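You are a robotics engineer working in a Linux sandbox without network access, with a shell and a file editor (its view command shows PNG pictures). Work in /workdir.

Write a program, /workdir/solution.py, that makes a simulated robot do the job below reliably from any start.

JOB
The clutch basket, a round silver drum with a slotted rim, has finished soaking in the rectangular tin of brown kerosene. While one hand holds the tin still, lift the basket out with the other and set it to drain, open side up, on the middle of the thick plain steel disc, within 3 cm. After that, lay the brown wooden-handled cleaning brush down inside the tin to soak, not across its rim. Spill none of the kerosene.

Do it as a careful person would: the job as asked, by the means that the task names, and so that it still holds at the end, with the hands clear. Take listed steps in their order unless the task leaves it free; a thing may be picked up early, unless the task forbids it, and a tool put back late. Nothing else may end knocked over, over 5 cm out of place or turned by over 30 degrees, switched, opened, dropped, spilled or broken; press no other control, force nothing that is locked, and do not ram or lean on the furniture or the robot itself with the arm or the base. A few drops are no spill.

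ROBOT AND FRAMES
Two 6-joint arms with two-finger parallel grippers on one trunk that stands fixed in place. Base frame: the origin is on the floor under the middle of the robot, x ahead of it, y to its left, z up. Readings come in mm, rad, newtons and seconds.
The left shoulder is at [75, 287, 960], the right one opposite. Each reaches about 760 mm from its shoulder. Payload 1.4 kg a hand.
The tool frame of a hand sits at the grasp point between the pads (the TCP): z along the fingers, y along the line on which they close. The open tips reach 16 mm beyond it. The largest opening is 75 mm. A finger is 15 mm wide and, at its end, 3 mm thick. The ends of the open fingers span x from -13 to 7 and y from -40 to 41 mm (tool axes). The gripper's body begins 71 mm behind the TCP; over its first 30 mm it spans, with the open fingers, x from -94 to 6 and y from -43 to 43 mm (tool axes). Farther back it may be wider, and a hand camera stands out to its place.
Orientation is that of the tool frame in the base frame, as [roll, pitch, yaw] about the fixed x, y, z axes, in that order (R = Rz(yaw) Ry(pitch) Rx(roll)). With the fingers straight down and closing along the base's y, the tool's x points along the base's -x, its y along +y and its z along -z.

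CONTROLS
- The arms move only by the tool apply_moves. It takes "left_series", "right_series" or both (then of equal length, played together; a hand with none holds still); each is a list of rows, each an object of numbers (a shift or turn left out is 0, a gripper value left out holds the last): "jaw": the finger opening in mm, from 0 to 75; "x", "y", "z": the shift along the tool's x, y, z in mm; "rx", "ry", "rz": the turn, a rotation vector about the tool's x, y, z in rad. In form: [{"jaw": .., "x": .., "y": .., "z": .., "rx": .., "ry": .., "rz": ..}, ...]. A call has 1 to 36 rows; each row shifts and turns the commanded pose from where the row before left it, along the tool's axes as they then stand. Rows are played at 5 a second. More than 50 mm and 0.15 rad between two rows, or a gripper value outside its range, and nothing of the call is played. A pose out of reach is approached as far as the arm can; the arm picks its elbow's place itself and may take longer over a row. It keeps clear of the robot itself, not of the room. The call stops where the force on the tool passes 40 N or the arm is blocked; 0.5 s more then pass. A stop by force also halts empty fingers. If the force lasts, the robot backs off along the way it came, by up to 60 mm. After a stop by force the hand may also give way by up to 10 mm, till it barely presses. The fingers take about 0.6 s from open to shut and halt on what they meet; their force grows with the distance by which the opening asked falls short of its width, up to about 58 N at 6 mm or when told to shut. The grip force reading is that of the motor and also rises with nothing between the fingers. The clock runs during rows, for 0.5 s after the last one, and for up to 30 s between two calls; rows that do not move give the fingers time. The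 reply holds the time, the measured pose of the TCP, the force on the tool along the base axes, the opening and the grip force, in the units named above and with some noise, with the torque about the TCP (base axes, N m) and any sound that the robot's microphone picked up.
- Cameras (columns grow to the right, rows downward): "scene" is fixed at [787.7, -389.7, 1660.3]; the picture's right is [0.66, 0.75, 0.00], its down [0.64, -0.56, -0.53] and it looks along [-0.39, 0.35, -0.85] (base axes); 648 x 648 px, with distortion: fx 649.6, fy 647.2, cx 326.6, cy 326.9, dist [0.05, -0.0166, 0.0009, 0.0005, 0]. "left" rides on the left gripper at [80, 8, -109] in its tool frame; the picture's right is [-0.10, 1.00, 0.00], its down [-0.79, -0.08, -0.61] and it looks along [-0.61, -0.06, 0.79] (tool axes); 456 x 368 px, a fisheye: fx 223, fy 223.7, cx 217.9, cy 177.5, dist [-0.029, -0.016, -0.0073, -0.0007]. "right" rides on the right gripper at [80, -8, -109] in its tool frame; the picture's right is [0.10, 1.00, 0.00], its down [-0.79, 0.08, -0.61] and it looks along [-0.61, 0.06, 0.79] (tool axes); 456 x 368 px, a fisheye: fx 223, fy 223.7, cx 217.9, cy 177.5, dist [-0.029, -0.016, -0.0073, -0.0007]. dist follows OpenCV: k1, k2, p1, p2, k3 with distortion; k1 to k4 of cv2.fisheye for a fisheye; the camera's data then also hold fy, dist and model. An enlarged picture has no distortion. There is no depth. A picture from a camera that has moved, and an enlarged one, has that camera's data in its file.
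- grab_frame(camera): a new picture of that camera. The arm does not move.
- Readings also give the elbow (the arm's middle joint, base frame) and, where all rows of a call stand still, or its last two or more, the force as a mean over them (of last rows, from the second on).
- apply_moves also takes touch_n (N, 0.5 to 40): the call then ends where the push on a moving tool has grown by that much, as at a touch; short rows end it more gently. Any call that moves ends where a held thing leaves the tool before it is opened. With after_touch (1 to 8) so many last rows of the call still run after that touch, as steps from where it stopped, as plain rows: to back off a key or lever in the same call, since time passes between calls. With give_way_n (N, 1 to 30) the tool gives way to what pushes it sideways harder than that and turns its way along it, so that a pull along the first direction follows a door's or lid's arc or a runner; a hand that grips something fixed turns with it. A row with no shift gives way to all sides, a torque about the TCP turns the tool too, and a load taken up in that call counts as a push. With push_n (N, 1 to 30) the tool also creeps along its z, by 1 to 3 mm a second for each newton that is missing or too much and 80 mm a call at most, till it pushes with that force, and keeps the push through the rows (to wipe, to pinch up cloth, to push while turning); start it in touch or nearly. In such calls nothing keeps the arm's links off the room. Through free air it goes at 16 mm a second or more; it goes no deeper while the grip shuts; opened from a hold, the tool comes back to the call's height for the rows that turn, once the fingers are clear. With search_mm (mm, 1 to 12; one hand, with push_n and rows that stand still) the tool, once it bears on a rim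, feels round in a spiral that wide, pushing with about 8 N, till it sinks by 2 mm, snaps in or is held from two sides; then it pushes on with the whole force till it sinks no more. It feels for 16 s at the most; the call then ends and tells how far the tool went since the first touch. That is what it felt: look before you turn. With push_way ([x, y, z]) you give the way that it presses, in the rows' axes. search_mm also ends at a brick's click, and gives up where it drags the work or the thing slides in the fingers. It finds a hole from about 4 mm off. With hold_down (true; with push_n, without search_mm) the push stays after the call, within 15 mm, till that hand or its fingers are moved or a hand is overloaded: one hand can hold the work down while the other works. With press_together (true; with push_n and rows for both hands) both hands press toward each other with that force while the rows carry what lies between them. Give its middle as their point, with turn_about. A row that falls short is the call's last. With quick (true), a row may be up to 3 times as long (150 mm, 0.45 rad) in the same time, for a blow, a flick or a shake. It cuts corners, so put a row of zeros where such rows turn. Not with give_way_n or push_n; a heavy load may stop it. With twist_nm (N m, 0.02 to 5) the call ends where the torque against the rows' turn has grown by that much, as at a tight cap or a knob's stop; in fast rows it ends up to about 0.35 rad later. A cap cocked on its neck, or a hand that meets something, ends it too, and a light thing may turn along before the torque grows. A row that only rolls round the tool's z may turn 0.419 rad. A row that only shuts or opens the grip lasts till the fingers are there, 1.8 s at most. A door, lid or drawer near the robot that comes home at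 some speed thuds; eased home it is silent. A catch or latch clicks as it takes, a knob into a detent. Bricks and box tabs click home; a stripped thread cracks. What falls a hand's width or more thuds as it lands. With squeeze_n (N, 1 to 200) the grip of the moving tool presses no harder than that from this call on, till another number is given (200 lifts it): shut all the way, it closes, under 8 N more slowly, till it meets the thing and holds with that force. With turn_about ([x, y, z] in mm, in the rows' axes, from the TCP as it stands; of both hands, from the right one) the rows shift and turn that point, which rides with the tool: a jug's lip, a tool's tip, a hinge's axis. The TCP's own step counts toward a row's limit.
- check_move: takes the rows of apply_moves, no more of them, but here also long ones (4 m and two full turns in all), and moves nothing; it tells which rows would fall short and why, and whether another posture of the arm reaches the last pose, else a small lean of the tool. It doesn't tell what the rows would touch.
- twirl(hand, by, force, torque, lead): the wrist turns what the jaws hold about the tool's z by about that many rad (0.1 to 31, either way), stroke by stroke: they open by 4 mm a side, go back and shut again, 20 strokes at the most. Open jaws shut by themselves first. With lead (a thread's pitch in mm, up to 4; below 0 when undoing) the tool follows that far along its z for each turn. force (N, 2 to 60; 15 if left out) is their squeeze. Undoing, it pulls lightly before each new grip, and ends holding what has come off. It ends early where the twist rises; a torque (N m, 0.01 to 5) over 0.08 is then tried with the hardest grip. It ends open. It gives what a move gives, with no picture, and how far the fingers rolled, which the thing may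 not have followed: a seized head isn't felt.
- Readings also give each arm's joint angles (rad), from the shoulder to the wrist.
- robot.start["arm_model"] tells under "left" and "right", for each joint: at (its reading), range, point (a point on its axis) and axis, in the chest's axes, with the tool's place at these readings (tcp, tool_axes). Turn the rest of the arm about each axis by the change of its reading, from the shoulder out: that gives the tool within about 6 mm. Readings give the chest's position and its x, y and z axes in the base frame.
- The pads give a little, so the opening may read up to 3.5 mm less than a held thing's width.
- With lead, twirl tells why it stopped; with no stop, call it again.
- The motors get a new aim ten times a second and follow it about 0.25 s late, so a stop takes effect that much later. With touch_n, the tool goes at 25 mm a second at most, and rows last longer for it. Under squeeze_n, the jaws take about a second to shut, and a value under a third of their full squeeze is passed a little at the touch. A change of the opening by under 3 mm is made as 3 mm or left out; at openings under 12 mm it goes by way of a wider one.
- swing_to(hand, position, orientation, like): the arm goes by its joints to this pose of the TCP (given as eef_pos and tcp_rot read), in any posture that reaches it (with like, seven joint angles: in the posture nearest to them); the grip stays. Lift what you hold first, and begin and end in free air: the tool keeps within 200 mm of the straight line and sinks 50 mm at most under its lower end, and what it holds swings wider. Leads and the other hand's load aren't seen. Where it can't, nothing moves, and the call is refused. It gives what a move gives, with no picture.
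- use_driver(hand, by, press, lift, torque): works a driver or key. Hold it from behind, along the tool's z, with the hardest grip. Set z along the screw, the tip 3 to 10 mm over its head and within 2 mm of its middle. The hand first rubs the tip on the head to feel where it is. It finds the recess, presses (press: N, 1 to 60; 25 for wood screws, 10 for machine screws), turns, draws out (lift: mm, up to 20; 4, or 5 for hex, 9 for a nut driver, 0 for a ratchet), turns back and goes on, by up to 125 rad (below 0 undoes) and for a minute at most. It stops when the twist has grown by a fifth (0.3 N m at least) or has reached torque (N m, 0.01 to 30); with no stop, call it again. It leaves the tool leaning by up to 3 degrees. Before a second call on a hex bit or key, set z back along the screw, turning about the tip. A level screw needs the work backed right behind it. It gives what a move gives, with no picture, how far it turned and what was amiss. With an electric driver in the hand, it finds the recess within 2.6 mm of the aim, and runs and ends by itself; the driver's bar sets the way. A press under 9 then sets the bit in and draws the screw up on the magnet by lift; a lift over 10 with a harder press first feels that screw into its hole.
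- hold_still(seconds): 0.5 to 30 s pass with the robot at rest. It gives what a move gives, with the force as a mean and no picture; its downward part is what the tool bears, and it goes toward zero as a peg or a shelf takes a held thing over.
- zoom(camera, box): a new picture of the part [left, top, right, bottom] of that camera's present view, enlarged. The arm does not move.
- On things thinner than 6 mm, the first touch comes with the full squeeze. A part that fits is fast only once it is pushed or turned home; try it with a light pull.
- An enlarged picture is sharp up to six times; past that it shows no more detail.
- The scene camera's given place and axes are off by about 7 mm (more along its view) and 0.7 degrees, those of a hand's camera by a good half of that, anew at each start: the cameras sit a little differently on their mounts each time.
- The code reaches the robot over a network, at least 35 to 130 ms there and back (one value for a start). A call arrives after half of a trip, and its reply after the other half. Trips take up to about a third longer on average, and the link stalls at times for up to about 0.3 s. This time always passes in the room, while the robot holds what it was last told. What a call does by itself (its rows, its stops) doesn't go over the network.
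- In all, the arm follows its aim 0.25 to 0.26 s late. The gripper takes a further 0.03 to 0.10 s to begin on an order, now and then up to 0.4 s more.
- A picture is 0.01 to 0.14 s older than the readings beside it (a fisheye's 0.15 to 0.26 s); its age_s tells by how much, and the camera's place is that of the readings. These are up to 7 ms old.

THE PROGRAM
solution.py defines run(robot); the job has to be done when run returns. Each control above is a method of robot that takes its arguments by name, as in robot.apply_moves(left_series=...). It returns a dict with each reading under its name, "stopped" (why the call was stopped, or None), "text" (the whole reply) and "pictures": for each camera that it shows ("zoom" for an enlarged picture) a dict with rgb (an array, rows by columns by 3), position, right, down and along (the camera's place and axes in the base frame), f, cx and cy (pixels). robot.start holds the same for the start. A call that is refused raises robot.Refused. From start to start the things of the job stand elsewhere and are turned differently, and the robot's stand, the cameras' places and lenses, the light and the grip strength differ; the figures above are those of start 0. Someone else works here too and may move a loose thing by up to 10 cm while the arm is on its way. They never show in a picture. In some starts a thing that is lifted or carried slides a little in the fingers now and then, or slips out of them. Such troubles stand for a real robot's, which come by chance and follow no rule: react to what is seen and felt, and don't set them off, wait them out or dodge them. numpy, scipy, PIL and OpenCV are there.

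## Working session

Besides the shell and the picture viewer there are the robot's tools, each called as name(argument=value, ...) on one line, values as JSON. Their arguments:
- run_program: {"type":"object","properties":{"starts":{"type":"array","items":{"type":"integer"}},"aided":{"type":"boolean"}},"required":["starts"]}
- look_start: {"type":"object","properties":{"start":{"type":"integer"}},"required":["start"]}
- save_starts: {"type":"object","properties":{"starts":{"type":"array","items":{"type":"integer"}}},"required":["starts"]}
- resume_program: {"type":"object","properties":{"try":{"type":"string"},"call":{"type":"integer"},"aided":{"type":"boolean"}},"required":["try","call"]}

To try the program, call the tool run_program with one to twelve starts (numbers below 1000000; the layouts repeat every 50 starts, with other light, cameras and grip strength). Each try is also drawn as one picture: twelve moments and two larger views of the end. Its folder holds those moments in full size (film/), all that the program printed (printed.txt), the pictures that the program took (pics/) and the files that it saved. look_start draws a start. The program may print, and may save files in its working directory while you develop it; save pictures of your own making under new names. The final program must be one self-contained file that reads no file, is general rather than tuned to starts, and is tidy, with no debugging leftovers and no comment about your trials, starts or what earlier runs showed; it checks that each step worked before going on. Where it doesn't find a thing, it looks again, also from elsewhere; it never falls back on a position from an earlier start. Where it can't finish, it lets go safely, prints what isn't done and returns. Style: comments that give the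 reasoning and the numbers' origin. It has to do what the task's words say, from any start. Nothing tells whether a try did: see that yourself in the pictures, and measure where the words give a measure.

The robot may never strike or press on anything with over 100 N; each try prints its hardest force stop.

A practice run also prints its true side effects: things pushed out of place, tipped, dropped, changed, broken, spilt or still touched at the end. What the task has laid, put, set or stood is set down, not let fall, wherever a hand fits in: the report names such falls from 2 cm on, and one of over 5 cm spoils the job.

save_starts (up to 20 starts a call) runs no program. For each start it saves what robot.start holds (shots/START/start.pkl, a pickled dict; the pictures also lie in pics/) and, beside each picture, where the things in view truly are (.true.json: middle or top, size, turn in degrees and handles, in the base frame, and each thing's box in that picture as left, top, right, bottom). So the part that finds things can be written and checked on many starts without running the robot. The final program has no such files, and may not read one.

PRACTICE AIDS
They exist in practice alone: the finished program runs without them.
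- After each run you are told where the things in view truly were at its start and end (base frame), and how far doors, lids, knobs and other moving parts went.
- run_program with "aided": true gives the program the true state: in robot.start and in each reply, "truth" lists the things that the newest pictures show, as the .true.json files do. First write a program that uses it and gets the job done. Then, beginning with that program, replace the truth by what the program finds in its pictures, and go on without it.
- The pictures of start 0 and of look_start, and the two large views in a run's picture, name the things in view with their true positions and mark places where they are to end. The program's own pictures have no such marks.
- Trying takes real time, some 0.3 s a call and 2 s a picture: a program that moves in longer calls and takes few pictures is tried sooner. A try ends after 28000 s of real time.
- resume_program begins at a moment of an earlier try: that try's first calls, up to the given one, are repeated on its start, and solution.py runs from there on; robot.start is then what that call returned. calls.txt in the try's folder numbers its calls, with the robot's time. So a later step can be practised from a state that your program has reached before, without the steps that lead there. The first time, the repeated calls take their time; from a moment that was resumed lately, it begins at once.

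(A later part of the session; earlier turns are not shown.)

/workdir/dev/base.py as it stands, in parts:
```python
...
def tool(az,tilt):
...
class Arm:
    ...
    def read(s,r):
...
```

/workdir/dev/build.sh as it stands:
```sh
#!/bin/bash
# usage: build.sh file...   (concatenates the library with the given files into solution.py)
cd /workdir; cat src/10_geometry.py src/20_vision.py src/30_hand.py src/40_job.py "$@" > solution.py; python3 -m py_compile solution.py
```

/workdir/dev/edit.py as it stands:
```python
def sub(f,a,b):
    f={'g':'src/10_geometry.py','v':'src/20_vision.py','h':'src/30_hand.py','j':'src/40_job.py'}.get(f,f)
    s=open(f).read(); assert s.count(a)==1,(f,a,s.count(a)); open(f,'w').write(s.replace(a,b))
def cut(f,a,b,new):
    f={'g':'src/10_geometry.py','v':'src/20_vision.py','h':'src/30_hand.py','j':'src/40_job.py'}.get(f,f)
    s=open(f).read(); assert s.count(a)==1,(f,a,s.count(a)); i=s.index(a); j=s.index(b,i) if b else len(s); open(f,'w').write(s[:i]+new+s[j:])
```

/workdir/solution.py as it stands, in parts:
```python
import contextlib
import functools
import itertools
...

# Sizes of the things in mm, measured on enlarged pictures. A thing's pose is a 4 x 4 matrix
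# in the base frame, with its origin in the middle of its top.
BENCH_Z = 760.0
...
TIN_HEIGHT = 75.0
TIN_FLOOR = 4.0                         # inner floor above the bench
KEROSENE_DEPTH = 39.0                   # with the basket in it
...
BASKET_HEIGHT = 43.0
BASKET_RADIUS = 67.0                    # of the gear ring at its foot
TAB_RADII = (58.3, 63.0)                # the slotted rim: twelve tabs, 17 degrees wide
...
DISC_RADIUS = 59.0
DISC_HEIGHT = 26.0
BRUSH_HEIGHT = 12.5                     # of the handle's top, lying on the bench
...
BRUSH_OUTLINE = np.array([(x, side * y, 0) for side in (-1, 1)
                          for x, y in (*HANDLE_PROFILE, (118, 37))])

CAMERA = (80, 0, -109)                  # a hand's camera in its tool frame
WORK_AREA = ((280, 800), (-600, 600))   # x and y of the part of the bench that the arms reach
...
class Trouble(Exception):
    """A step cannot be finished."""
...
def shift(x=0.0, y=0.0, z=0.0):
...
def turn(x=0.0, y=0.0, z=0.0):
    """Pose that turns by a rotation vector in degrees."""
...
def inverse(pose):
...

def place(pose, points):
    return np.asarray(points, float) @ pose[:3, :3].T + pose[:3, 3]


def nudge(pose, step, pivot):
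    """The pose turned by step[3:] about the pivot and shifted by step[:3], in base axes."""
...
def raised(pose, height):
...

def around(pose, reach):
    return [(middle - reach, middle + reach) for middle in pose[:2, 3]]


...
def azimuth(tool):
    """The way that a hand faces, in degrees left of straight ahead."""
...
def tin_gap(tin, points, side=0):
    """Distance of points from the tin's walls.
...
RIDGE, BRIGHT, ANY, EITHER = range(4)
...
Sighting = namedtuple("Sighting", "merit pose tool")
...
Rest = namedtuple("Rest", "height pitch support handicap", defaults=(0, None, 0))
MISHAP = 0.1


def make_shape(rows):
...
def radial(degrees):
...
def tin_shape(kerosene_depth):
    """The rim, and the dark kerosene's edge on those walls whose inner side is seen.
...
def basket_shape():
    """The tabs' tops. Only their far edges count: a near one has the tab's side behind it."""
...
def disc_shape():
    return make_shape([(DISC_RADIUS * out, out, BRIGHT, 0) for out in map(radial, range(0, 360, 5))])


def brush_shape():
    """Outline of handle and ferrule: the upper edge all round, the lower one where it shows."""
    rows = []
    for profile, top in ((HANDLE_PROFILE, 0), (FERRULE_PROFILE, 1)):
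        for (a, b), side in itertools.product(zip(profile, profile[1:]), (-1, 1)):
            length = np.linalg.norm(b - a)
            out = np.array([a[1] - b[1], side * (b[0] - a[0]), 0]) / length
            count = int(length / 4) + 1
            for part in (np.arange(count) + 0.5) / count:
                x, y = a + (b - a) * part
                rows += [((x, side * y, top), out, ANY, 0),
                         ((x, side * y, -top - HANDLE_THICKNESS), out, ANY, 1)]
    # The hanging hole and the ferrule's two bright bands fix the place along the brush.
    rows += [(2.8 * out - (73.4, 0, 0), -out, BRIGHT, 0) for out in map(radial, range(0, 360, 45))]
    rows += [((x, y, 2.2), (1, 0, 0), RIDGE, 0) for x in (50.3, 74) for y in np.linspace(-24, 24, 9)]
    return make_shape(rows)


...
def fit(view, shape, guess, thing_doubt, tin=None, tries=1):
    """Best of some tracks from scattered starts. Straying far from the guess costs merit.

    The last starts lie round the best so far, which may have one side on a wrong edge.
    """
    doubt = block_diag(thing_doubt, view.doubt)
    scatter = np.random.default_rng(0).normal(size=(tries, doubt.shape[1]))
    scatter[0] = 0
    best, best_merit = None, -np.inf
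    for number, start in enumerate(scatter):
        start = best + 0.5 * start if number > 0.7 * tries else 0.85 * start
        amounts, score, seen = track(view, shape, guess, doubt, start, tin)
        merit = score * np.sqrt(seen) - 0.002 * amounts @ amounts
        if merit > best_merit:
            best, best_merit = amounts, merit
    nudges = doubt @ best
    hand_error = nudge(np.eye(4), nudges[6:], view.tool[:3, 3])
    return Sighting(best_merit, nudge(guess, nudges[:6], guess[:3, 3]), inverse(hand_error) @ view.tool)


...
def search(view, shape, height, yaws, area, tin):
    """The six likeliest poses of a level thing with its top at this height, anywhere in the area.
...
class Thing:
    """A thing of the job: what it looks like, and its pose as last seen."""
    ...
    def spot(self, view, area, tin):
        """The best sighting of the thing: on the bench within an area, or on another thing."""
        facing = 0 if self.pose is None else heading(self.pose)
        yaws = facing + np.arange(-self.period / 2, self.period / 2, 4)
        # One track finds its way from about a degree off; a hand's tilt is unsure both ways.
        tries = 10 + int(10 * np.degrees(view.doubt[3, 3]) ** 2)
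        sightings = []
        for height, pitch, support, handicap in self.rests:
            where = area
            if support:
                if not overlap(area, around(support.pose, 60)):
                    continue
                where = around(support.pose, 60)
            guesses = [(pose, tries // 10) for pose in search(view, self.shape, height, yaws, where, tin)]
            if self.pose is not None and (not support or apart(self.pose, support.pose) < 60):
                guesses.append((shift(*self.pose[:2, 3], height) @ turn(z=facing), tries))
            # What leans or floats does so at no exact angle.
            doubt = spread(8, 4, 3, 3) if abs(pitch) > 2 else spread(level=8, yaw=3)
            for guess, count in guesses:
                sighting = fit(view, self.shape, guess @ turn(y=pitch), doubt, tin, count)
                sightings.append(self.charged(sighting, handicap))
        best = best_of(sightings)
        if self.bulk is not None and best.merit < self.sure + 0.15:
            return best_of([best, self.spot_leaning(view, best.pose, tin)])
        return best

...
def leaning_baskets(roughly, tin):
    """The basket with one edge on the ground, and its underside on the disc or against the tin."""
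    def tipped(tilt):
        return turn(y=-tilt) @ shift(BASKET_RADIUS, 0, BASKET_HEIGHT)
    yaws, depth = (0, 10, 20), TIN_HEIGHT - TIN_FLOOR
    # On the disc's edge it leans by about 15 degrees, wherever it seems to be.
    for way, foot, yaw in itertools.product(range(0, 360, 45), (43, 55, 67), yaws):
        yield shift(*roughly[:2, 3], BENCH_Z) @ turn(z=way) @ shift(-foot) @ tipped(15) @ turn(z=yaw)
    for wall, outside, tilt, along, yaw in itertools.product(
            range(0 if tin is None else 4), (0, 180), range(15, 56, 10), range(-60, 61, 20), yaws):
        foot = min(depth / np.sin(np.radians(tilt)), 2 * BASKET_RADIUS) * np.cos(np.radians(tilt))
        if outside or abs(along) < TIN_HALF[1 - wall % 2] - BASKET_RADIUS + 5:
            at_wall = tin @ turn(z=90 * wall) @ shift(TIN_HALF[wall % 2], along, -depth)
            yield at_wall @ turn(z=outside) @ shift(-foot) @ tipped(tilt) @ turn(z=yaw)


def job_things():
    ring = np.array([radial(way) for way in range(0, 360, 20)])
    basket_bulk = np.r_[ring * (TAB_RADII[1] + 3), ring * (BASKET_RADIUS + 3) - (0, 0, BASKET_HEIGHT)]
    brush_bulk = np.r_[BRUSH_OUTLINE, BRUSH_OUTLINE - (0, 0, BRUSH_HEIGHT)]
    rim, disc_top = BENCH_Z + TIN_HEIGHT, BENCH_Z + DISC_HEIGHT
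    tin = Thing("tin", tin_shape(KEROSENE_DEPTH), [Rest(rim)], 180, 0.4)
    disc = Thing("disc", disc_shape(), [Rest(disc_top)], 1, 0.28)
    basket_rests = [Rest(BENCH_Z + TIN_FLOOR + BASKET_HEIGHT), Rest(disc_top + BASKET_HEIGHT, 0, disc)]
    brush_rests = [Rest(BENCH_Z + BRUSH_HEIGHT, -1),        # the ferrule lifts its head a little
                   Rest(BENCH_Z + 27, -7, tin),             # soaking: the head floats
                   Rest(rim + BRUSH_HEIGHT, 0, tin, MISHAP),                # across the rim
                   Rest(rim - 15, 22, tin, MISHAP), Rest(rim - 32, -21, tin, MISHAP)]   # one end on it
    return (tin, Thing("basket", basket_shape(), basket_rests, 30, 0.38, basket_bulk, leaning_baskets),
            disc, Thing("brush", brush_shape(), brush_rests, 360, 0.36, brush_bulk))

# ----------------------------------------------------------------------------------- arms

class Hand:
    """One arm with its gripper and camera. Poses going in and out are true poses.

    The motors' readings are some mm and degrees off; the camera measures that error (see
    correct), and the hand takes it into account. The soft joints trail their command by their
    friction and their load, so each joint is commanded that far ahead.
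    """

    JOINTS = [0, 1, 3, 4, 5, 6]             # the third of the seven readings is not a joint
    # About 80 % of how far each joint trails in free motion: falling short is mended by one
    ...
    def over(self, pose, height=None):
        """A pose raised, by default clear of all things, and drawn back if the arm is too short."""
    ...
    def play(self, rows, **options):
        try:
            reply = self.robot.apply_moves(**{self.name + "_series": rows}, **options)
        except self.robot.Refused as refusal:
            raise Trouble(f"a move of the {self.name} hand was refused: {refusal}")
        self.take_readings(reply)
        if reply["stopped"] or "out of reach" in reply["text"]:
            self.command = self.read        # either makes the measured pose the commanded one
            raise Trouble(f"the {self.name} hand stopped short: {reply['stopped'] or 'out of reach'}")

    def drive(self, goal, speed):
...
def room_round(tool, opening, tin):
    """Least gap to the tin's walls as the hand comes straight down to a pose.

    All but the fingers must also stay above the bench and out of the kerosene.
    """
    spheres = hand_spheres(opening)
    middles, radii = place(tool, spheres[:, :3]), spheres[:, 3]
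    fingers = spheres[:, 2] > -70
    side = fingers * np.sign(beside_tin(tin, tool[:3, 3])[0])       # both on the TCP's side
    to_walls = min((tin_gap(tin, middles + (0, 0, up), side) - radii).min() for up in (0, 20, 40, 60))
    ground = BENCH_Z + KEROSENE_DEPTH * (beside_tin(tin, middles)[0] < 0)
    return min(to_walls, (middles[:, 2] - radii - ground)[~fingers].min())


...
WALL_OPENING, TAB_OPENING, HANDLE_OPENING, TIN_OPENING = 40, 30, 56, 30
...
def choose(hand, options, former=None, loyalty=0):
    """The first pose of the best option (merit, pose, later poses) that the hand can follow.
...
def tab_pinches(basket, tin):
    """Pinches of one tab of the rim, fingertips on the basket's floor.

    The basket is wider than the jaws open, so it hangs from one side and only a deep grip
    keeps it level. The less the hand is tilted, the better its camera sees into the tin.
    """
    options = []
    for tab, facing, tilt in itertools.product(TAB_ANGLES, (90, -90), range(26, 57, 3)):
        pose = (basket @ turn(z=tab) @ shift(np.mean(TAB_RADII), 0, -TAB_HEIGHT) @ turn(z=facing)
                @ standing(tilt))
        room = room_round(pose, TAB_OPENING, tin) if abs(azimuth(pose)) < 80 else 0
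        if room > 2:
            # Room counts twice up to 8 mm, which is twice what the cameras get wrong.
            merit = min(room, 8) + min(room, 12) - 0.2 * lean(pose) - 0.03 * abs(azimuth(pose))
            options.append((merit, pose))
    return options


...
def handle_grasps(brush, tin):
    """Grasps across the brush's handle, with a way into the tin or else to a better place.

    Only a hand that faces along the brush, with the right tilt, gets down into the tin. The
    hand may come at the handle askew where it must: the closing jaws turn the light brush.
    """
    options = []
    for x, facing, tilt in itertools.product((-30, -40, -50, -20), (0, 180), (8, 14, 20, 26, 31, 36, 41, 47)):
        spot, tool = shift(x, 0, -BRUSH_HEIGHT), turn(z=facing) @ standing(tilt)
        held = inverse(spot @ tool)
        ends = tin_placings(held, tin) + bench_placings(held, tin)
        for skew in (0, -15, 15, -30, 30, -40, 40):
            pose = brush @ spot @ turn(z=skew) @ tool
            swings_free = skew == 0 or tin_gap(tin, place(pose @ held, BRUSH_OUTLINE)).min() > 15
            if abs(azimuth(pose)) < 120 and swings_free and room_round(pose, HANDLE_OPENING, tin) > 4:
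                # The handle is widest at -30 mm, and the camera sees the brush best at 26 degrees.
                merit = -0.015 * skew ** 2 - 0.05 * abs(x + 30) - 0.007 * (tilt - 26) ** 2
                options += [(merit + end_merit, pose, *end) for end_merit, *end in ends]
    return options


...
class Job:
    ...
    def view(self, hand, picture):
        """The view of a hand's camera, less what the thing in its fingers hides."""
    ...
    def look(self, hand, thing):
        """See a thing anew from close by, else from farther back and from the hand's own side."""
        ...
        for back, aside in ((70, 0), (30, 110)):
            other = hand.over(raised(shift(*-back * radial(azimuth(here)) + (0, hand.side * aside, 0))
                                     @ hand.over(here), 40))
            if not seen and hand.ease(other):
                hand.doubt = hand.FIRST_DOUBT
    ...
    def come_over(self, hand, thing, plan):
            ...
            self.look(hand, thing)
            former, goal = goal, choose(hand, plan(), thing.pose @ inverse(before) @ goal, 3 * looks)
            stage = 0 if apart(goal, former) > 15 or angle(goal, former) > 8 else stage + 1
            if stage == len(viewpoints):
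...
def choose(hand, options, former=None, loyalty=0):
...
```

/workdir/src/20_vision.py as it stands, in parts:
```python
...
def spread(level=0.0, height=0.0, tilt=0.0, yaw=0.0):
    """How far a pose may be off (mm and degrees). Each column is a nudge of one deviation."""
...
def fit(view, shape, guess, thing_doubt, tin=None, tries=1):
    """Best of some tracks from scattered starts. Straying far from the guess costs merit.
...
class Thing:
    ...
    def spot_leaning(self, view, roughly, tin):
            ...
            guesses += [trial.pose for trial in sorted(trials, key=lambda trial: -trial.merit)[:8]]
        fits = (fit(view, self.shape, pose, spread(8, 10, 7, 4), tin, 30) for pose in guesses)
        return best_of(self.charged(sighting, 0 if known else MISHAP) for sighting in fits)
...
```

```bash
cd /workdir; cp -r src dev/src_v7; cat > /tmp/e.py <<'E'
from edit import *
sub('g','import contextlib\n','''"""Drain the clutch basket on the steel disc, then lay the cleaning brush in the kerosene tin.

The left hand pinches the tin's wall while the right hand lifts the basket by one tab of its
rim and stands it on the disc. Then the left hand takes the brush by its handle and slips it
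into the tin along a diagonal, by way of the bench if it first has to be grasped another way.

The things are found by fitting their edges to pictures: roughly with the scene camera, then
from close by with the camera of the hand that goes there. The same fit shows how far that
hand truly is from its readings. Heights are felt by touch. Each step ends with a look at its
result, and is repeated from how things then lie if that is not as asked.

Lengths are in mm. Joint angles and rotation vectors are in rad, all other angles in degrees.
"""
import contextlib
''')
sub('g','''# Sizes of the things in mm, measured on enlarged pictures. A thing's pose is a 4 x 4 matrix
# in the base frame, with its origin in the middle of its top.''','''# Sizes of the things, measured on enlarged pictures. A thing's pose is a 4 x 4 matrix in the
# base frame, with its origin in the middle of its top.''')
sub('g','''CAMERA = (80, 0, -109)                  # a hand's camera in its tool frame''','''CAMERA = (80, 0, -109)                  # a hand's camera in its tool frame, as given''')
sub('g','''def place(pose, points):
''','''def place(pose, points):
    """Points given in a pose's own frame, in the frame that it stands in."""
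''')
sub('g','''def around(pose, reach):
''','''def around(pose, reach):
    """The square area round a pose, as ranges of x and y."""
''')

sub('v','''MISHAP = 0.1
''','''MISHAP = 0.1                            # the handicap of the unlikely; a true fit gains 0.2 or more
''')
sub('v','''    return make_shape([(DISC_RADIUS * out, out, BRIGHT, 0) for out in map(radial, range(0, 360, 5))])
''','''    """The edge of its polished top, which is brighter than the bench in any light."""
    ring = map(radial, range(0, 360, 5))
    return make_shape([(DISC_RADIUS * out, out, BRIGHT, 0) for out in ring])
''')
sub('v','''    rows += [((x, y, 2.2), (1, 0, 0), RIDGE, 0) for x in (50.3, 74) for y in np.linspace(-24, 24, 9)]
''','''    rows += [((x, y, 2.2), (1, 0, 0), RIDGE, 0) for x in (50.3, 74) for y in range(-24, 25, 6)]
''')
sub('v','''    hand_error = nudge(np.eye(4), nudges[6:], view.tool[:3, 3])
    return Sighting(best_merit, nudge(guess, nudges[:6], guess[:3, 3]), inverse(hand_error) @ view.tool)
''','''    tool = inverse(nudge(np.eye(4), nudges[6:], view.tool[:3, 3])) @ view.tool
    return Sighting(best_merit, nudge(guess, nudges[:6], guess[:3, 3]), tool)
''')
sub('v','''        merit = score * np.sqrt(seen) - 0.002 * amounts @ amounts
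''','''        merit = score * np.sqrt(seen) - 0.002 * amounts @ amounts   # 0.02 at three deviations
''')
sub('v','''            guesses = [(pose, tries // 10) for pose in search(view, self.shape, height, yaws, where, tin)]
''','''            found = search(view, self.shape, height, yaws, where, tin)
            guesses = [(pose, tries // 10) for pose in found]
''')
sub('v','''        yield shift(*roughly[:2, 3], BENCH_Z) @ turn(z=way) @ shift(-foot) @ tipped(15) @ turn(z=yaw)
''','''        on_bench = shift(*roughly[:2, 3], BENCH_Z) @ turn(z=way)
        yield on_bench @ shift(-foot) @ tipped(15) @ turn(z=yaw)
''')
cut('v','def job_things():',None,'''def job_things():
    """The tin, the basket, the disc and the brush, none of them found yet.

    Each is taken as seen at a merit between what its own edges give (0.45 and more) and what
    tools and stains on the bench can give for its shape (0.17 to 0.35).
    """
    rim, disc_top = BENCH_Z + TIN_HEIGHT, BENCH_Z + DISC_HEIGHT
    tin = Thing("tin", tin_shape(KEROSENE_DEPTH), [Rest(rim)], period=180, sure=0.4)
    disc = Thing("disc", disc_shape(), [Rest(disc_top)], period=1, sure=0.28)

    ring = np.array([radial(way) for way in range(0, 360, 20)])
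    bulk = np.r_[ring * (TAB_RADII[1] + 3), ring * (BASKET_RADIUS + 3) - (0, 0, BASKET_HEIGHT)]
    rests = [Rest(BENCH_Z + TIN_FLOOR + BASKET_HEIGHT),     # in the tin or on the bench
             Rest(disc_top + BASKET_HEIGHT, 0, disc)]
    basket = Thing("basket", basket_shape(), rests, period=30, sure=0.38, bulk=bulk,
                   leanings=leaning_baskets)

    bulk = np.r_[BRUSH_OUTLINE, BRUSH_OUTLINE - (0, 0, BRUSH_HEIGHT)]
    rests = [Rest(BENCH_Z + BRUSH_HEIGHT, -1),              # the ferrule lifts its head a little
             Rest(BENCH_Z + 27, -7, tin),                   # soaking: the head floats
             Rest(rim + BRUSH_HEIGHT, 0, tin, MISHAP),      # across the rim
             Rest(rim - 15, 22, tin, MISHAP),               # its handle on the rim
             Rest(rim - 32, -21, tin, MISHAP)]              # its head on the rim
    brush = Thing("brush", brush_shape(), rests, period=360, sure=0.36, bulk=bulk)
    return tin, basket, disc, brush
''')

sub('h','''        if reply["stopped"] or "out of reach" in reply["text"]:
            self.command = self.read        # either makes the measured pose the commanded one
            raise Trouble(f"the {self.name} hand stopped short: {reply['stopped'] or 'out of reach'}")
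''','''        stop = reply["stopped"] or "out of reach" in reply["text"] and "out of reach"
        if stop:
            self.command = self.read        # either makes the measured pose the commanded one
            raise Trouble(f"the {self.name} hand stopped short: {stop}")
''')
sub('h','''    to_walls = min((tin_gap(tin, middles + (0, 0, up), side) - radii).min() for up in (0, 20, 40, 60))
''','''    to_walls = np.min([tin_gap(tin, middles + (0, 0, up), side) - radii for up in (0, 20, 40, 60)])
''')

sub('j','''    options = []
    for x, facing, tilt in itertools.product((-30, -40, -50, -20), (0, 180), (8, 14, 20, 26, 31, 36, 41, 47)):
''','''    options, tilts = [], (8, 14, 20, 26, 31, 36, 41, 47)
    for x, facing, tilt in itertools.product((-30, -40, -50, -20), (0, 180), tilts):
''')
sub('j','''            if abs(azimuth(pose)) < 120 and swings_free and room_round(pose, HANDLE_OPENING, tin) > 4:
''','''            if (abs(azimuth(pose)) < 120 and swings_free
                    and room_round(pose, HANDLE_OPENING, tin) > 4):
''')
sub('j','''            other = hand.over(raised(shift(*-back * radial(azimuth(here)) + (0, hand.side * aside, 0))
                                     @ hand.over(here), 40))
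''','''            away = shift(*-back * radial(azimuth(here))) @ shift(0, hand.side * aside, 40)
            other = hand.over(away @ hand.over(here))
''')
sub('j','''            former, goal = goal, choose(hand, plan(), thing.pose @ inverse(before) @ goal, 3 * looks)
''','''            former, moved_along = goal, thing.pose @ inverse(before) @ goal
            goal = choose(hand, plan(), moved_along, loyalty=3 * looks)
''')
E
PYTHONPATH=dev python3 /tmp/e.py; awk 'length>100{print FILENAME":"FNR": "$0}' src/*.py; dev/build.sh; python3 - <<'E'
import ast,re
s=open('/workdir/solution.py').read();t=ast.parse(s)
names=[n.name for n in ast.walk(t) if isinstance(n,(ast.FunctionDef,ast.ClassDef))]+re.findall(r'^([A-Z_]+) =',s,re.M)
print([n for n in names if len(re.findall(r'\b'+n+r'\b',s))<2], len(s.splitlines()))
E
grep -n -i -E "trial|start [0-9]|run [0-9]|debug|truth|earlier" solution.py
```

```text
['run'] 1419
516:            trials = [fit(view, self.shape, pose, spread(8, 5, 5, 4), tin)
518:            guesses += [trial.pose for trial in sorted(trials, key=lambda trial: -trial.merit)[:8]]
```

```bash
cd /workdir; cat > /tmp/e.py <<'E'
from edit import *
cut('v','            trials = [fit(','        fits = (fit','''            quick = [fit(view, self.shape, pose, spread(8, 5, 5, 4), tin)
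                     for pose in self.leanings(roughly, None if view.hand else tin)]
            guesses += [seen.pose for seen in sorted(quick, key=lambda seen: -seen.merit)[:8]]
''')
E
PYTHONPATH=dev python3 /tmp/e.py; dev/build.sh dev/wrap.py
```

```text
(no output)
```

run_program(starts=[70,71,72,73,74,75,76,77,79,80,81,82], aided=true)

```text
start 70: the program ran to its end; ended at 186 s after 136 calls; force stops 0; side effects: none; picture: runs/025_start70/film.png
truly, at the start (base frame, mm): clutch basket middle [560.0, -30.0, 785.0], turned -90.0 degrees; kerosene wash tin middle [560.0, -30.0, 797.0], turned -90.0 degrees; steel anvil disc middle [549.0, -319.0, 773.0], turned 131.0 degrees; cleaning brush middle [476.0, 185.0, 767.0], turned 170.0 degrees
truly, at the end (base frame, mm): clutch basket middle [545.0, -318.0, 808.0], turned -91.0 degrees; kerosene wash tin middle [561.0, -31.0, 797.0], turned -91.0 degrees; steel anvil disc middle [549.0, -319.0, 773.0], turned 131.0 degrees; cleaning brush middle [545.0, -10.0, 780.0], turned -56.0 degrees
truly, parts that move: connecting rod turns from 0 (shut) to 360 (open) degrees: 0 at the start, 0 to 0 on the way, 0 at the end
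Done: the basket drains on the disc and the brush soaks in the tin.

start 71: the program ran to its end; ended at 125 s after 93 calls; force stops 0; side effects: none; picture: runs/025_start71/film.png
truly, at the start (base frame, mm): clutch basket middle [510.0, 20.0, 785.0], turned -90.0 degrees; kerosene wash tin middle [510.0, 20.0, 797.0], turned -90.0 degrees; steel anvil disc middle [379.0, -242.0, 773.0], turned 27.0 degrees; cleaning brush middle [378.0, 260.0, 767.0], turned -98.0 degrees
truly, at the end (base frame, mm): clutch basket middle [379.0, -239.0, 808.0], turned -91.0 degrees; kerosene wash tin middle [510.0, 20.0, 797.0], turned -90.0 degrees; steel anvil disc middle [379.0, -242.0, 773.0], turned 27.0 degrees; cleaning brush middle [491.0, 38.0, 780.0], turned -56.0 degrees
truly, parts that move: connecting rod turns from 0 (shut) to 360 (open) degrees: 0 at the start, 0 to 0 on the way, 0 at the end
Done: the basket drains on the disc and the brush soaks in the tin.

start 72: the program ran to its end; ended at 136 s after 98 calls; force stops 0; side effects: none; picture: runs/025_start72/film.png
truly, at the start (base frame, mm): clutch basket middle [510.0, -30.0, 785.0], turned -90.0 degrees; kerosene wash tin middle [510.0, -30.0, 797.0], turned -90.0 degrees; steel anvil disc middle [566.0, -250.0, 773.0], turned -106.0 degrees; cleaning brush middle [400.0, 147.0, 767.0], turned 10.0 degrees
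truly, at the end (base frame, mm): clutch basket middle [560.0, -251.0, 808.0], turned -91.0 degrees; kerosene wash tin middle [510.0, -30.0, 797.0], turned -90.0 degrees; steel anvil disc middle [566.0, -250.0, 773.0], turned -106.0 degrees; cleaning brush middle [496.0, -12.0, 780.0], turned -56.0 degrees
truly, parts that move: connecting rod turns from 0 (shut) to 360 (open) degrees: 0 at the start, 0 to 0 on the way, 0 at the end; lower bearing ring turns from 0 (shut) to 360 (open) degrees: 0 at the start, 0 to 0 on the way, 0 at the end
Done: the basket drains on the disc and the brush soaks in the tin.

start 73: the program ran to its end; ended at 140 s after 99 calls; force stops 0; side effects: none; picture: runs/025_start73/film.png
truly, at the start (base frame, mm): clutch basket middle [510.0, 20.0, 785.0], turned -90.0 degrees; kerosene wash tin middle [510.0, 20.0, 797.0], turned -90.0 degrees; steel anvil disc middle [554.0, -176.0, 773.0], turned -159.0 degrees; cleaning brush middle [537.0, 292.0, 767.0], turned -30.0 degrees
truly, at the end (base frame, mm): clutch basket middle [555.0, -179.0, 808.0], turned -100.0 degrees; kerosene wash tin middle [511.0, 18.0, 797.0], turned -90.0 degrees; steel anvil disc middle [554.0, -176.0, 773.0], turned -159.0 degrees; cleaning brush middle [495.0, 37.0, 780.0], turned -57.0 degrees
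truly, parts that move: connecting rod turns from 0 (shut) to 360 (open) degrees: 0 at the start, 0 to 0 on the way, 0 at the end; main bearing ring turns from 0 (shut) to 360 (open) degrees: 0 at the start, 0 to 0 on the way, 0 at the end; lower bearing ring turns from 0 (shut) to 360 (open) degrees: 0 at the start, 0 to 0 on the way, 0 at the end
Done: the basket drains on the disc and the brush soaks in the tin.

start 74: the program ran to its end; ended at 176 s after 130 calls; force stops 0; side effects: none; picture: runs/025_start74/film.png
truly, at the start (base frame, mm): clutch basket middle [510.0, 70.0, 785.0], turned -90.0 degrees; kerosene wash tin middle [510.0, 70.0, 797.0], turned -90.0 degrees; steel anvil disc middle [567.0, -153.0, 773.0], turned -134.0 degrees; cleaning brush middle [431.0, 424.0, 767.0], turned -106.0 degrees
truly, at the end (base frame, mm): clutch basket middle [565.0, -159.0, 808.0], turned -97.0 degrees; kerosene wash tin middle [511.0, 69.0, 797.0], turned -90.0 degrees; steel anvil disc middle [567.0, -153.0, 773.0], turned -134.0 degrees; cleaning brush middle [499.0, 88.0, 780.0], turned -58.0 degrees
truly, parts that move: main bearing ring turns from 0 (shut) to 360 (open) degrees: 0 at the start, 0 to 0 on the way, 0 at the end; connecting rod turns from 0 (shut) to 360 (open) degrees: 0 at the start, 0 to 0 on the way, 0 at the end; lower bearing ring turns from 0 (shut) to 360 (open) degrees: 0 at the start, 0 to 0 on the way, 0 at the end
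Trying again: the right hand stopped short: stopped in row 3 (right hand): the held thing left the tool; the commanded pose is now the measured one
Done: the basket drains on the disc and the brush soaks in the tin.

start 75: the program ran to its end; ended at 171 s after 119 calls; force stops 0; side effects: none; picture: runs/025_start75/film.png
truly, at the start (base frame, mm): clutch basket middle [560.0, -30.0, 785.0], turned -90.0 degrees; kerosene wash tin middle [560.0, -30.0, 797.0], turned -90.0 degrees; steel anvil disc middle [646.0, -385.0, 773.0], turned -49.0 degrees; cleaning brush middle [578.0, 189.0, 767.0], turned 10.0 degrees
truly, at the end (base frame, mm): clutch basket middle [642.0, -386.0, 808.0], turned -93.0 degrees; kerosene wash tin middle [560.0, -31.0, 797.0], turned -90.0 degrees; steel anvil disc middle [646.0, -385.0, 773.0], turned -49.0 degrees; cleaning brush middle [544.0, -12.0, 780.0], turned -56.0 degrees
truly, parts that move: main bearing ring turns from 0 (shut) to 360 (open) degrees: 0 at the start, 0 to 0 on the way, 0 at the end; connecting rod turns from 0 (shut) to 360 (open) degrees: 0 at the start, 0 to 0 on the way, 0 at the end
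Trying again: the left hand stopped short: stopped in row 7 (left hand): the held thing left the tool; the commanded pose is now the measured one
Done: the basket drains on the disc and the brush soaks in the tin.

start 76: the program ran to its end; ended at 134 s after 99 calls; force stops 0; side effects: none; picture: runs/025_start76/film.png
truly, at the start (base frame, mm): clutch basket middle [560.0, 20.0, 785.0], turned -90.0 degrees; kerosene wash tin middle [560.0, 20.0, 797.0], turned -90.0 degrees; steel anvil disc middle [431.0, -190.0, 773.0], turned -56.0 degrees; cleaning brush middle [450.0, 267.0, 767.0], turned -110.0 degrees
truly, at the end (base frame, mm): clutch basket middle [436.0, -193.0, 808.0], turned -103.0 degrees; kerosene wash tin middle [561.0, 20.0, 797.0], turned -90.0 degrees; steel anvil disc middle [431.0, -190.0, 773.0], turned -56.0 degrees; cleaning brush middle [545.0, 38.0, 780.0], turned -56.0 degrees
truly, parts that move: connecting rod turns from 0 (shut) to 360 (open) degrees: 0 at the start, 0 to 0 on the way, 0 at the end
Done: the basket drains on the disc and the brush soaks in the tin.

start 77: the program ran to its end; ended at 190 s after 138 calls; force stops 0; side effects: none; picture: runs/025_start77/film.png
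truly, at the start (base frame, mm): clutch basket middle [510.0, 20.0, 785.0], turned -90.0 degrees; kerosene wash tin middle [510.0, 20.0, 797.0], turned -90.0 degrees; steel anvil disc middle [427.0, -285.0, 773.0], turned -125.0 degrees; cleaning brush middle [420.0, 229.0, 767.0], turned 142.0 degrees
truly, at the end (base frame, mm): clutch basket middle [422.0, -281.0, 808.0], turned -89.0 degrees; kerosene wash tin middle [511.0, 19.0, 797.0], turned -90.0 degrees; steel anvil disc middle [427.0, -285.0, 773.0], turned -125.0 degrees; cleaning brush middle [494.0, 37.0, 780.0], turned -55.0 degrees
truly, parts that move: main bearing ring turns from 0 (shut) to 360 (open) degrees: 0 at the start, 0 to 0 on the way, 0 at the end; lower bearing ring turns from 0 (shut) to 360 (open) degrees: 0 at the start, 0 to 0 on the way, 0 at the end; connecting rod turns from 0 (shut) to 360 (open) degrees: 0 at the start, 0 to 0 on the way, 0 at the end
Done: the basket drains on the disc and the brush soaks in the tin.

start 79: the program ran to its end; ended at 136 s after 98 calls; force stops 0; side effects: none; picture: runs/025_start79/film.png
truly, at the start (base frame, mm): clutch basket middle [560.0, 20.0, 785.0], turned -90.0 degrees; kerosene wash tin middle [560.0, 20.0, 797.0], turned -90.0 degrees; steel anvil disc middle [453.0, -236.0, 773.0], turned -24.0 degrees; cleaning brush middle [397.0, 188.0, 767.0], turned 92.0 degrees
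truly, at the end (base frame, mm): clutch basket middle [455.0, -236.0, 808.0], turned -98.0 degrees; kerosene wash tin middle [560.0, 20.0, 797.0], turned -90.0 degrees; steel anvil disc middle [453.0, -236.0, 773.0], turned -24.0 degrees; cleaning brush middle [545.0, 38.0, 780.0], turned -56.0 degrees
truly, parts that move: connecting rod turns from 0 (shut) to 360 (open) degrees: 0 at the start, 0 to 0 on the way, 0 at the end
Done: the basket drains on the disc and the brush soaks in the tin.

start 80: the program ran to its end; ended at 199 s after 146 calls; force stops 0; side effects: none; picture: runs/025_start80/film.png
truly, at the start (base frame, mm): clutch basket middle [610.0, 20.0, 785.0], turned -90.0 degrees; kerosene wash tin middle [610.0, 20.0, 797.0], turned -90.0 degrees; steel anvil disc middle [623.0, -324.0, 773.0], turned 175.0 degrees; cleaning brush middle [580.0, 227.0, 767.0], turned -151.0 degrees
truly, at the end (base frame, mm): clutch basket middle [625.0, -323.0, 808.0], turned -91.0 degrees; kerosene wash tin middle [610.0, 20.0, 797.0], turned -90.0 degrees; steel anvil disc middle [623.0, -324.0, 773.0], turned 175.0 degrees; cleaning brush middle [595.0, 38.0, 780.0], turned -56.0 degrees
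truly, parts that move: connecting rod turns from 0 (shut) to 360 (open) degrees: 0 at the start, 0 to 0 on the way, 0 at the end
Done: the basket drains on the disc and the brush soaks in the tin.

start 81: the program ran to its end; ended at 198 s after 142 calls; force stops 0; side effects: none; picture: runs/025_start81/film.png
truly, at the start (base frame, mm): clutch basket middle [510.0, -30.0, 785.0], turned -90.0 degrees; kerosene wash tin middle [510.0, -30.0, 797.0], turned -90.0 degrees; steel anvil disc middle [531.0, -349.0, 773.0], turned 134.0 degrees; cleaning brush middle [563.0, 196.0, 767.0], turned 141.0 degrees
truly, at the end (base frame, mm): clutch basket middle [530.0, -352.0, 808.0], turned -90.0 degrees; kerosene wash tin middle [510.0, -30.0, 797.0], turned -90.0 degrees; steel anvil disc middle [531.0, -349.0, 773.0], turned 134.0 degrees; cleaning brush middle [493.0, -12.0, 780.0], turned -55.0 degrees
truly, parts that move: connecting rod turns from 0 (shut) to 360 (open) degrees: 0 at the start, 0 to 0 on the way, 0 at the end; main bearing ring turns from 0 (shut) to 360 (open) degrees: 0 at the start, 0 to 0 on the way, 0 at the end; lower bearing ring turns from 0 (shut) to 360 (open) degrees: 0 at the start, 0 to 0 on the way, 0 at the end
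Done: the basket drains on the disc and the brush soaks in the tin.

start 82: the program ran to its end; ended at 142 s after 101 calls; force stops 0; side effects: none; picture: runs/025_start82/film.png
truly, at the start (base frame, mm): clutch basket middle [560.0, 20.0, 785.0], turned -90.0 degrees; kerosene wash tin middle [560.0, 20.0, 797.0], turned -90.0 degrees; steel anvil disc middle [456.0, -196.0, 773.0], turned -85.0 degrees; cleaning brush middle [459.0, 274.0, 767.0], turned 114.0 degrees
truly, at the end (base frame, mm): clutch basket middle [459.0, -192.0, 808.0], turned -99.0 degrees; kerosene wash tin middle [561.0, 20.0, 797.0], turned -90.0 degrees; steel anvil disc middle [456.0, -196.0, 773.0], turned -85.0 degrees; cleaning brush middle [544.0, 38.0, 780.0], turned -56.0 degrees
truly, parts that move: connecting rod turns from 0 (shut) to 360 (open) degrees: 0 at the start, 0 to 0 on the way, 0 at the end
Done: the basket drains on the disc and the brush soaks in the tin.
```

```bash
cd /workdir; python3 dev/sum.py 025 | cut -c1-260; for s in 024_start56 024_start59 024_start65 025_start75 025_start74 024_start10; do echo $s; grep -B2 -A3 "play.*held thing" runs/$s/log.txt | grep -v "! move" | cut -c1-150; done
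```

```text
start70 21s cpu stinl61-83 stinr58-66 sbasketr61-69 sbrushl55-88 disc [0.74, 0.0] touch -5.5 0.8 -1.7 -4.8 -0.8 
start71 18s cpu stinl66-83 stinr61-78 sbasketr65-81 sbrushl60-81 disc [0.65, 0.0] touch -3.8 1.0 1.1 
start72 18s cpu stinl65-81 stinr60-71 sbasketr65-80 sbrushl51-76 disc [0.58, 0.11] touch -2.4 1.8 -5.3 
start73 19s cpu stinl61-74 stinr56-74 sbasketr67-82 sbrushl57-74 disc [0.55, 0.64, 0.0] touch 3.2 1.9 -2.0 
start74 22s cpu stinl58-80 stinr58-70 sbasketr59-79 sbrushl63-76 disc [0.63, 0.12] touch 3.7 6.7 6.5 -2.2 [' play the right hand stopped short: stopped in row 3 (right ']
start75 20s cpu stinl58-83 stinr61-69 sbasketr63-71 sbrushl57-80 disc [0.68, 0.12] touch -2.9 8.3 -7.1 -9.7 [' play the left hand stopped short: stopped in row 7 (left ha']
start76 18s cpu stinl66-80 stinr56-67 sbasketr64-75 sbrushl51-77 disc [0.67, 0.0] touch -2.1 -0.3 -1.5 
start77 22s cpu stinl60-71 stinr53-64 sbasketr62-80 sbrushl54-79 disc [0.63, 0.72, 0.0] touch -4.5 0.0 -5.5 1.3 -7.3 
start79 18s cpu stinl60-84 stinr59-73 sbasketr61-75 sbrushl55-79 disc [0.65, 0.26] touch 0.5 3.5 -1.5 
start80 22s cpu stinl67-86 stinr61-66 sbasketr62-71 sbrushl58-90 disc [0.81, 0.81, 0.0] touch -1.3 2.7 4.5 -6.6 0.3 
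start81 22s cpu stinl67-85 stinr58-71 sbasketr65-79 sbrushl61-90 disc [0.66, 0.0] touch -6.6 4.8 0.7 0.6 -0.9 
start82 19s cpu stinl59-86 stinr54-67 sbasketr63-76 sbrushl60-79 disc [0.59, 0.69, 0.18] touch -1.0 3.1 -1.1 
024_start56
101.0 left touch -2.5 [-0.1 -0.4 -2.5 -0.   0.2  0.1]
103.7 left grip 20.1
105.8   ! play the left hand stopped short: stopped in row 9 (left hand): the held thing left the tool; the commanded pose is now the measured one
107.9 left release [396.  331.5 895.8] az-50 t26
108.9 #20 spot brush left m0.57 [388.  343.2 772.5] y-52 p-1 r0 hand [ 0.1 -0.  -1.2  0.1 -0.  -0.1] T[389.0, 337.0, 767.0] y-51.0 s1
024_start59
114.7 left touch -4.1 [-0.9  0.8 -4.1  0.1  0.2  0. ]
117.5 left grip 19.9
119.8   ! play the left hand stopped short: stopped in row 7 (left hand): the held thing left the tool; the commanded pose is now the measured one
122.0 left release [567.5 189.4 865.5] az5 t36
123.4 #23 spot brush left m0.66 [574.7 191.2 772.5] y7 p-1 r0 hand [-0.7 -0.1 -3.2 -0.1  0.4  0.2] T[570.0, 192.0, 767.0] y3.0 s1
024_start65
109.3 left touch -2.6 [-1.1  0.3 -2.6  0.   0.2  0. ]
112.1 left grip 20.2
114.2   ! play the left hand stopped short: stopped in row 5 (left hand): the held thing left the tool; the commanded pose is now the measured one
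116.3 left release [491.1 276.4 852.8] az-21 t42
117.9 #19 spot brush left m0.69 [521.1 264.7 772.5] y-21 p-1 r0 hand [ 0.4 -0.1 -1.4 -0.  -0.1  0.1] T[515.0, 268.0, 767.0] y-22.0 s1
025_start75
108.7 left touch -7.1 [ 1.  -0.6 -7.1  0.1 -0.2 -0. ]
111.6 left grip 20.3
114.0   ! play the left hand stopped short: stopped in row 7 (left hand): the held thing left the tool; the commanded pose is now the measured one
116.5 left release [546.6 186.  865.5] az10 t36
117.9 #17 spot brush left m0.70 [561.8 189.8 772.5] y10 p-1 r0 hand [ 0.9  0.1 -2.1 -0.  -0.3 -0. ] T[560.0, 189.0, 767.0] y11.0 s1
025_start74
 37.7 right grip 6.1
 42.1 right MISS [502.8  15.7 815.5] az-16 t26 [-5.9 -5.7 -6.4 -1.2  1.4 -0.1] [-0.3 -1.8 -0.9 -0.6 -0.5  0.5]
 48.6   ! play the right hand stopped short: stopped in row 3 (right hand): the held thing left the tool; the commanded pose is now the measured one
 50.9 right release [519.   23.3 886. ] az-16 t31
 52.1 #12 spot tin right m0.67 [517.7  74.  835. ] y-1 p-0 r0 hand [-0.  -0.1 -5.8 -0.5  0.6 -0. ] T[511.0, 70.0, 797.0] y-90.0 s0
024_start10
 39.9 right grip 5.2
 44.0 right MISS [600.1   6.8 807.1] az-16 t47 [-3.9 -3.1 -7.2 -1.   1.4  0.5] [-0.2 -2.  -0.3 -2.7  0.4  0.2]
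 49.5   ! play the right hand stopped short: stopped in row 5 (right hand): the held thing left the tool; the commanded pose is now the measured one
 51.6 right release [622.1  14.5 900.5] az-17 t54
 52.6 #10 spot tin right m0.65 [610.5  67.3 835. ] y-2 p-0 r0 hand [ 0.2 -0.4 -1.9 -0.7  0.5 -0.1] T[610.0, 70.0, 797.0] y-90.0 s0
--
200.3 left touch 2.1 [ 0.4 -1.1  2.1 -0.  -0.2 -0.1]
202.7 left grip 20.3
205.2   ! play the left hand stopped short: stopped in row 7 (left hand): the held thing left the tool; the commanded pose is now the measured one
207.3 left release [538.7 388.  887.3] az43 t25
208.5 left MISS [538.7 388.  900. ] az43 t25 [ 0.   5.2 -2.9  1.3  0.5 -1.2] [-0.2 -0.2 -0.5  0.2  0.8 -0.4]
```

```bash
cd /workdir; grep -h "spot disc right m0.[12]" runs/02[345]_*/log.txt | cut -c1-150; grep -n "spot disc right" runs/025_start79/log.txt | cut -c1-30; cat dev/full.py
```

```text
 79.5 #13 spot disc right m0.15 [ 355.9 -165.1  786. ] y-1 p-0 r0 hand [ 0.  -0.  -0.1 -0.  -0.  -0. ] T[364.0, -166.0, 773.0] y-16.0 s0
 81.7 #15 spot disc right m0.24 [ 689.9 -189.3  786. ] y-2 p-0 r0 hand [ 0.1 -0.1  0.  -0.  -0.1 -0.1] T[569.0, -323.0, 773.0] y49.0 s0
 77.4 #13 spot disc right m0.16 [ 696.2 -153.7  786. ] y-2 p-0 r0 hand [ 0.  -0.   0.2  0.  -0.1 -0. ] T[624.0, -266.0, 773.0] y157.0 s0
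 74.3 #13 spot disc right m0.11 [ 618.9 -191.5  786. ] y-1 p-0 r0 hand [-0.  0.  0. -0. -0.  0.] T[566.0, -250.0, 773.0] y-106.0 s0
110.0 #21 spot disc right m0.12 [614.7 -94.6 786. ] y-1 p-0 r0 hand [-0.2 -0.2 -1.5 -0.4  0.1  0. ] T[567.0, -153.0, 773.0] y-134.0 s0
 78.4 #13 spot disc right m0.12 [ 650.7 -258.5  786. ] y-2 p-0 r0 hand [ 0.  -0.  -0.1 -0.  -0.  -0. ] T[646.0, -385.0, 773.0] y-49.0 s0
 72.2 #13 spot disc right m0.26 [ 445.6 -237.5  786. ] y-1 p-0 r0 hand [ 0.  -0.1  0.1 -0.   0.  -0. ] T[453.0, -236.0, 773.0] y-24.0 s0
 78.0 #17 spot disc right m0.18 [ 452.4 -193.4  786. ] y-2 p-0 r0 hand [ 0.   0.1  0.2  0.  -0.  -0. ] T[456.0, -196.0, 773.0] y-85.0 s0
21: 58.8 #11 spot disc right m
27: 72.2 #13 spot disc right m
# whole recorded views, upright, with the hidden part darkened and the recorded fit in green
from t_rec import *
ims=[]
for a in sys.argv[1:]:
    run,n=a.split(':');r=pickle.load(open(f'runs/{run}/rec.pkl','rb'))[int(n)];v=mkview(r)
    th={t.name:t for t in job_things()}[r['name']];b=Sighting(*r['result']);p=v.tool@inverse(b.tool)@b.pose;k=1.5
    im=np.clip(255*(v.picture['rgb']/255.)**.7,0,255)
    im[v.open==0]*=(1,.6,.6)
    im=cv2.resize(im.astype(np.uint8),None,fx=k,fy=k,interpolation=cv2.INTER_CUBIC)
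    for q in (v.project(place(p,th.shape.points))+.5)*k-.5: cv2.circle(im,tuple(map(int,q.round())),0,(0,255,0),-1)
    if im.shape[0]<600: im=im[::-1,::-1]
    ims.append(im[:552,:684] if im.shape[0]<600 else im[250:802,150:834])
while len(ims)%2: ims.append(ims[0]*0)
Image.fromarray(np.vstack([np.hstack(ims[i:i+2]) for i in range(0,len(ims),2)])).save('dev/a.png')
```

```bash
cd /workdir; python3 dev/full.py 024_start65:15 024_start69:13 025_start79:13 024_start59:14
```

```text
(no output)
```

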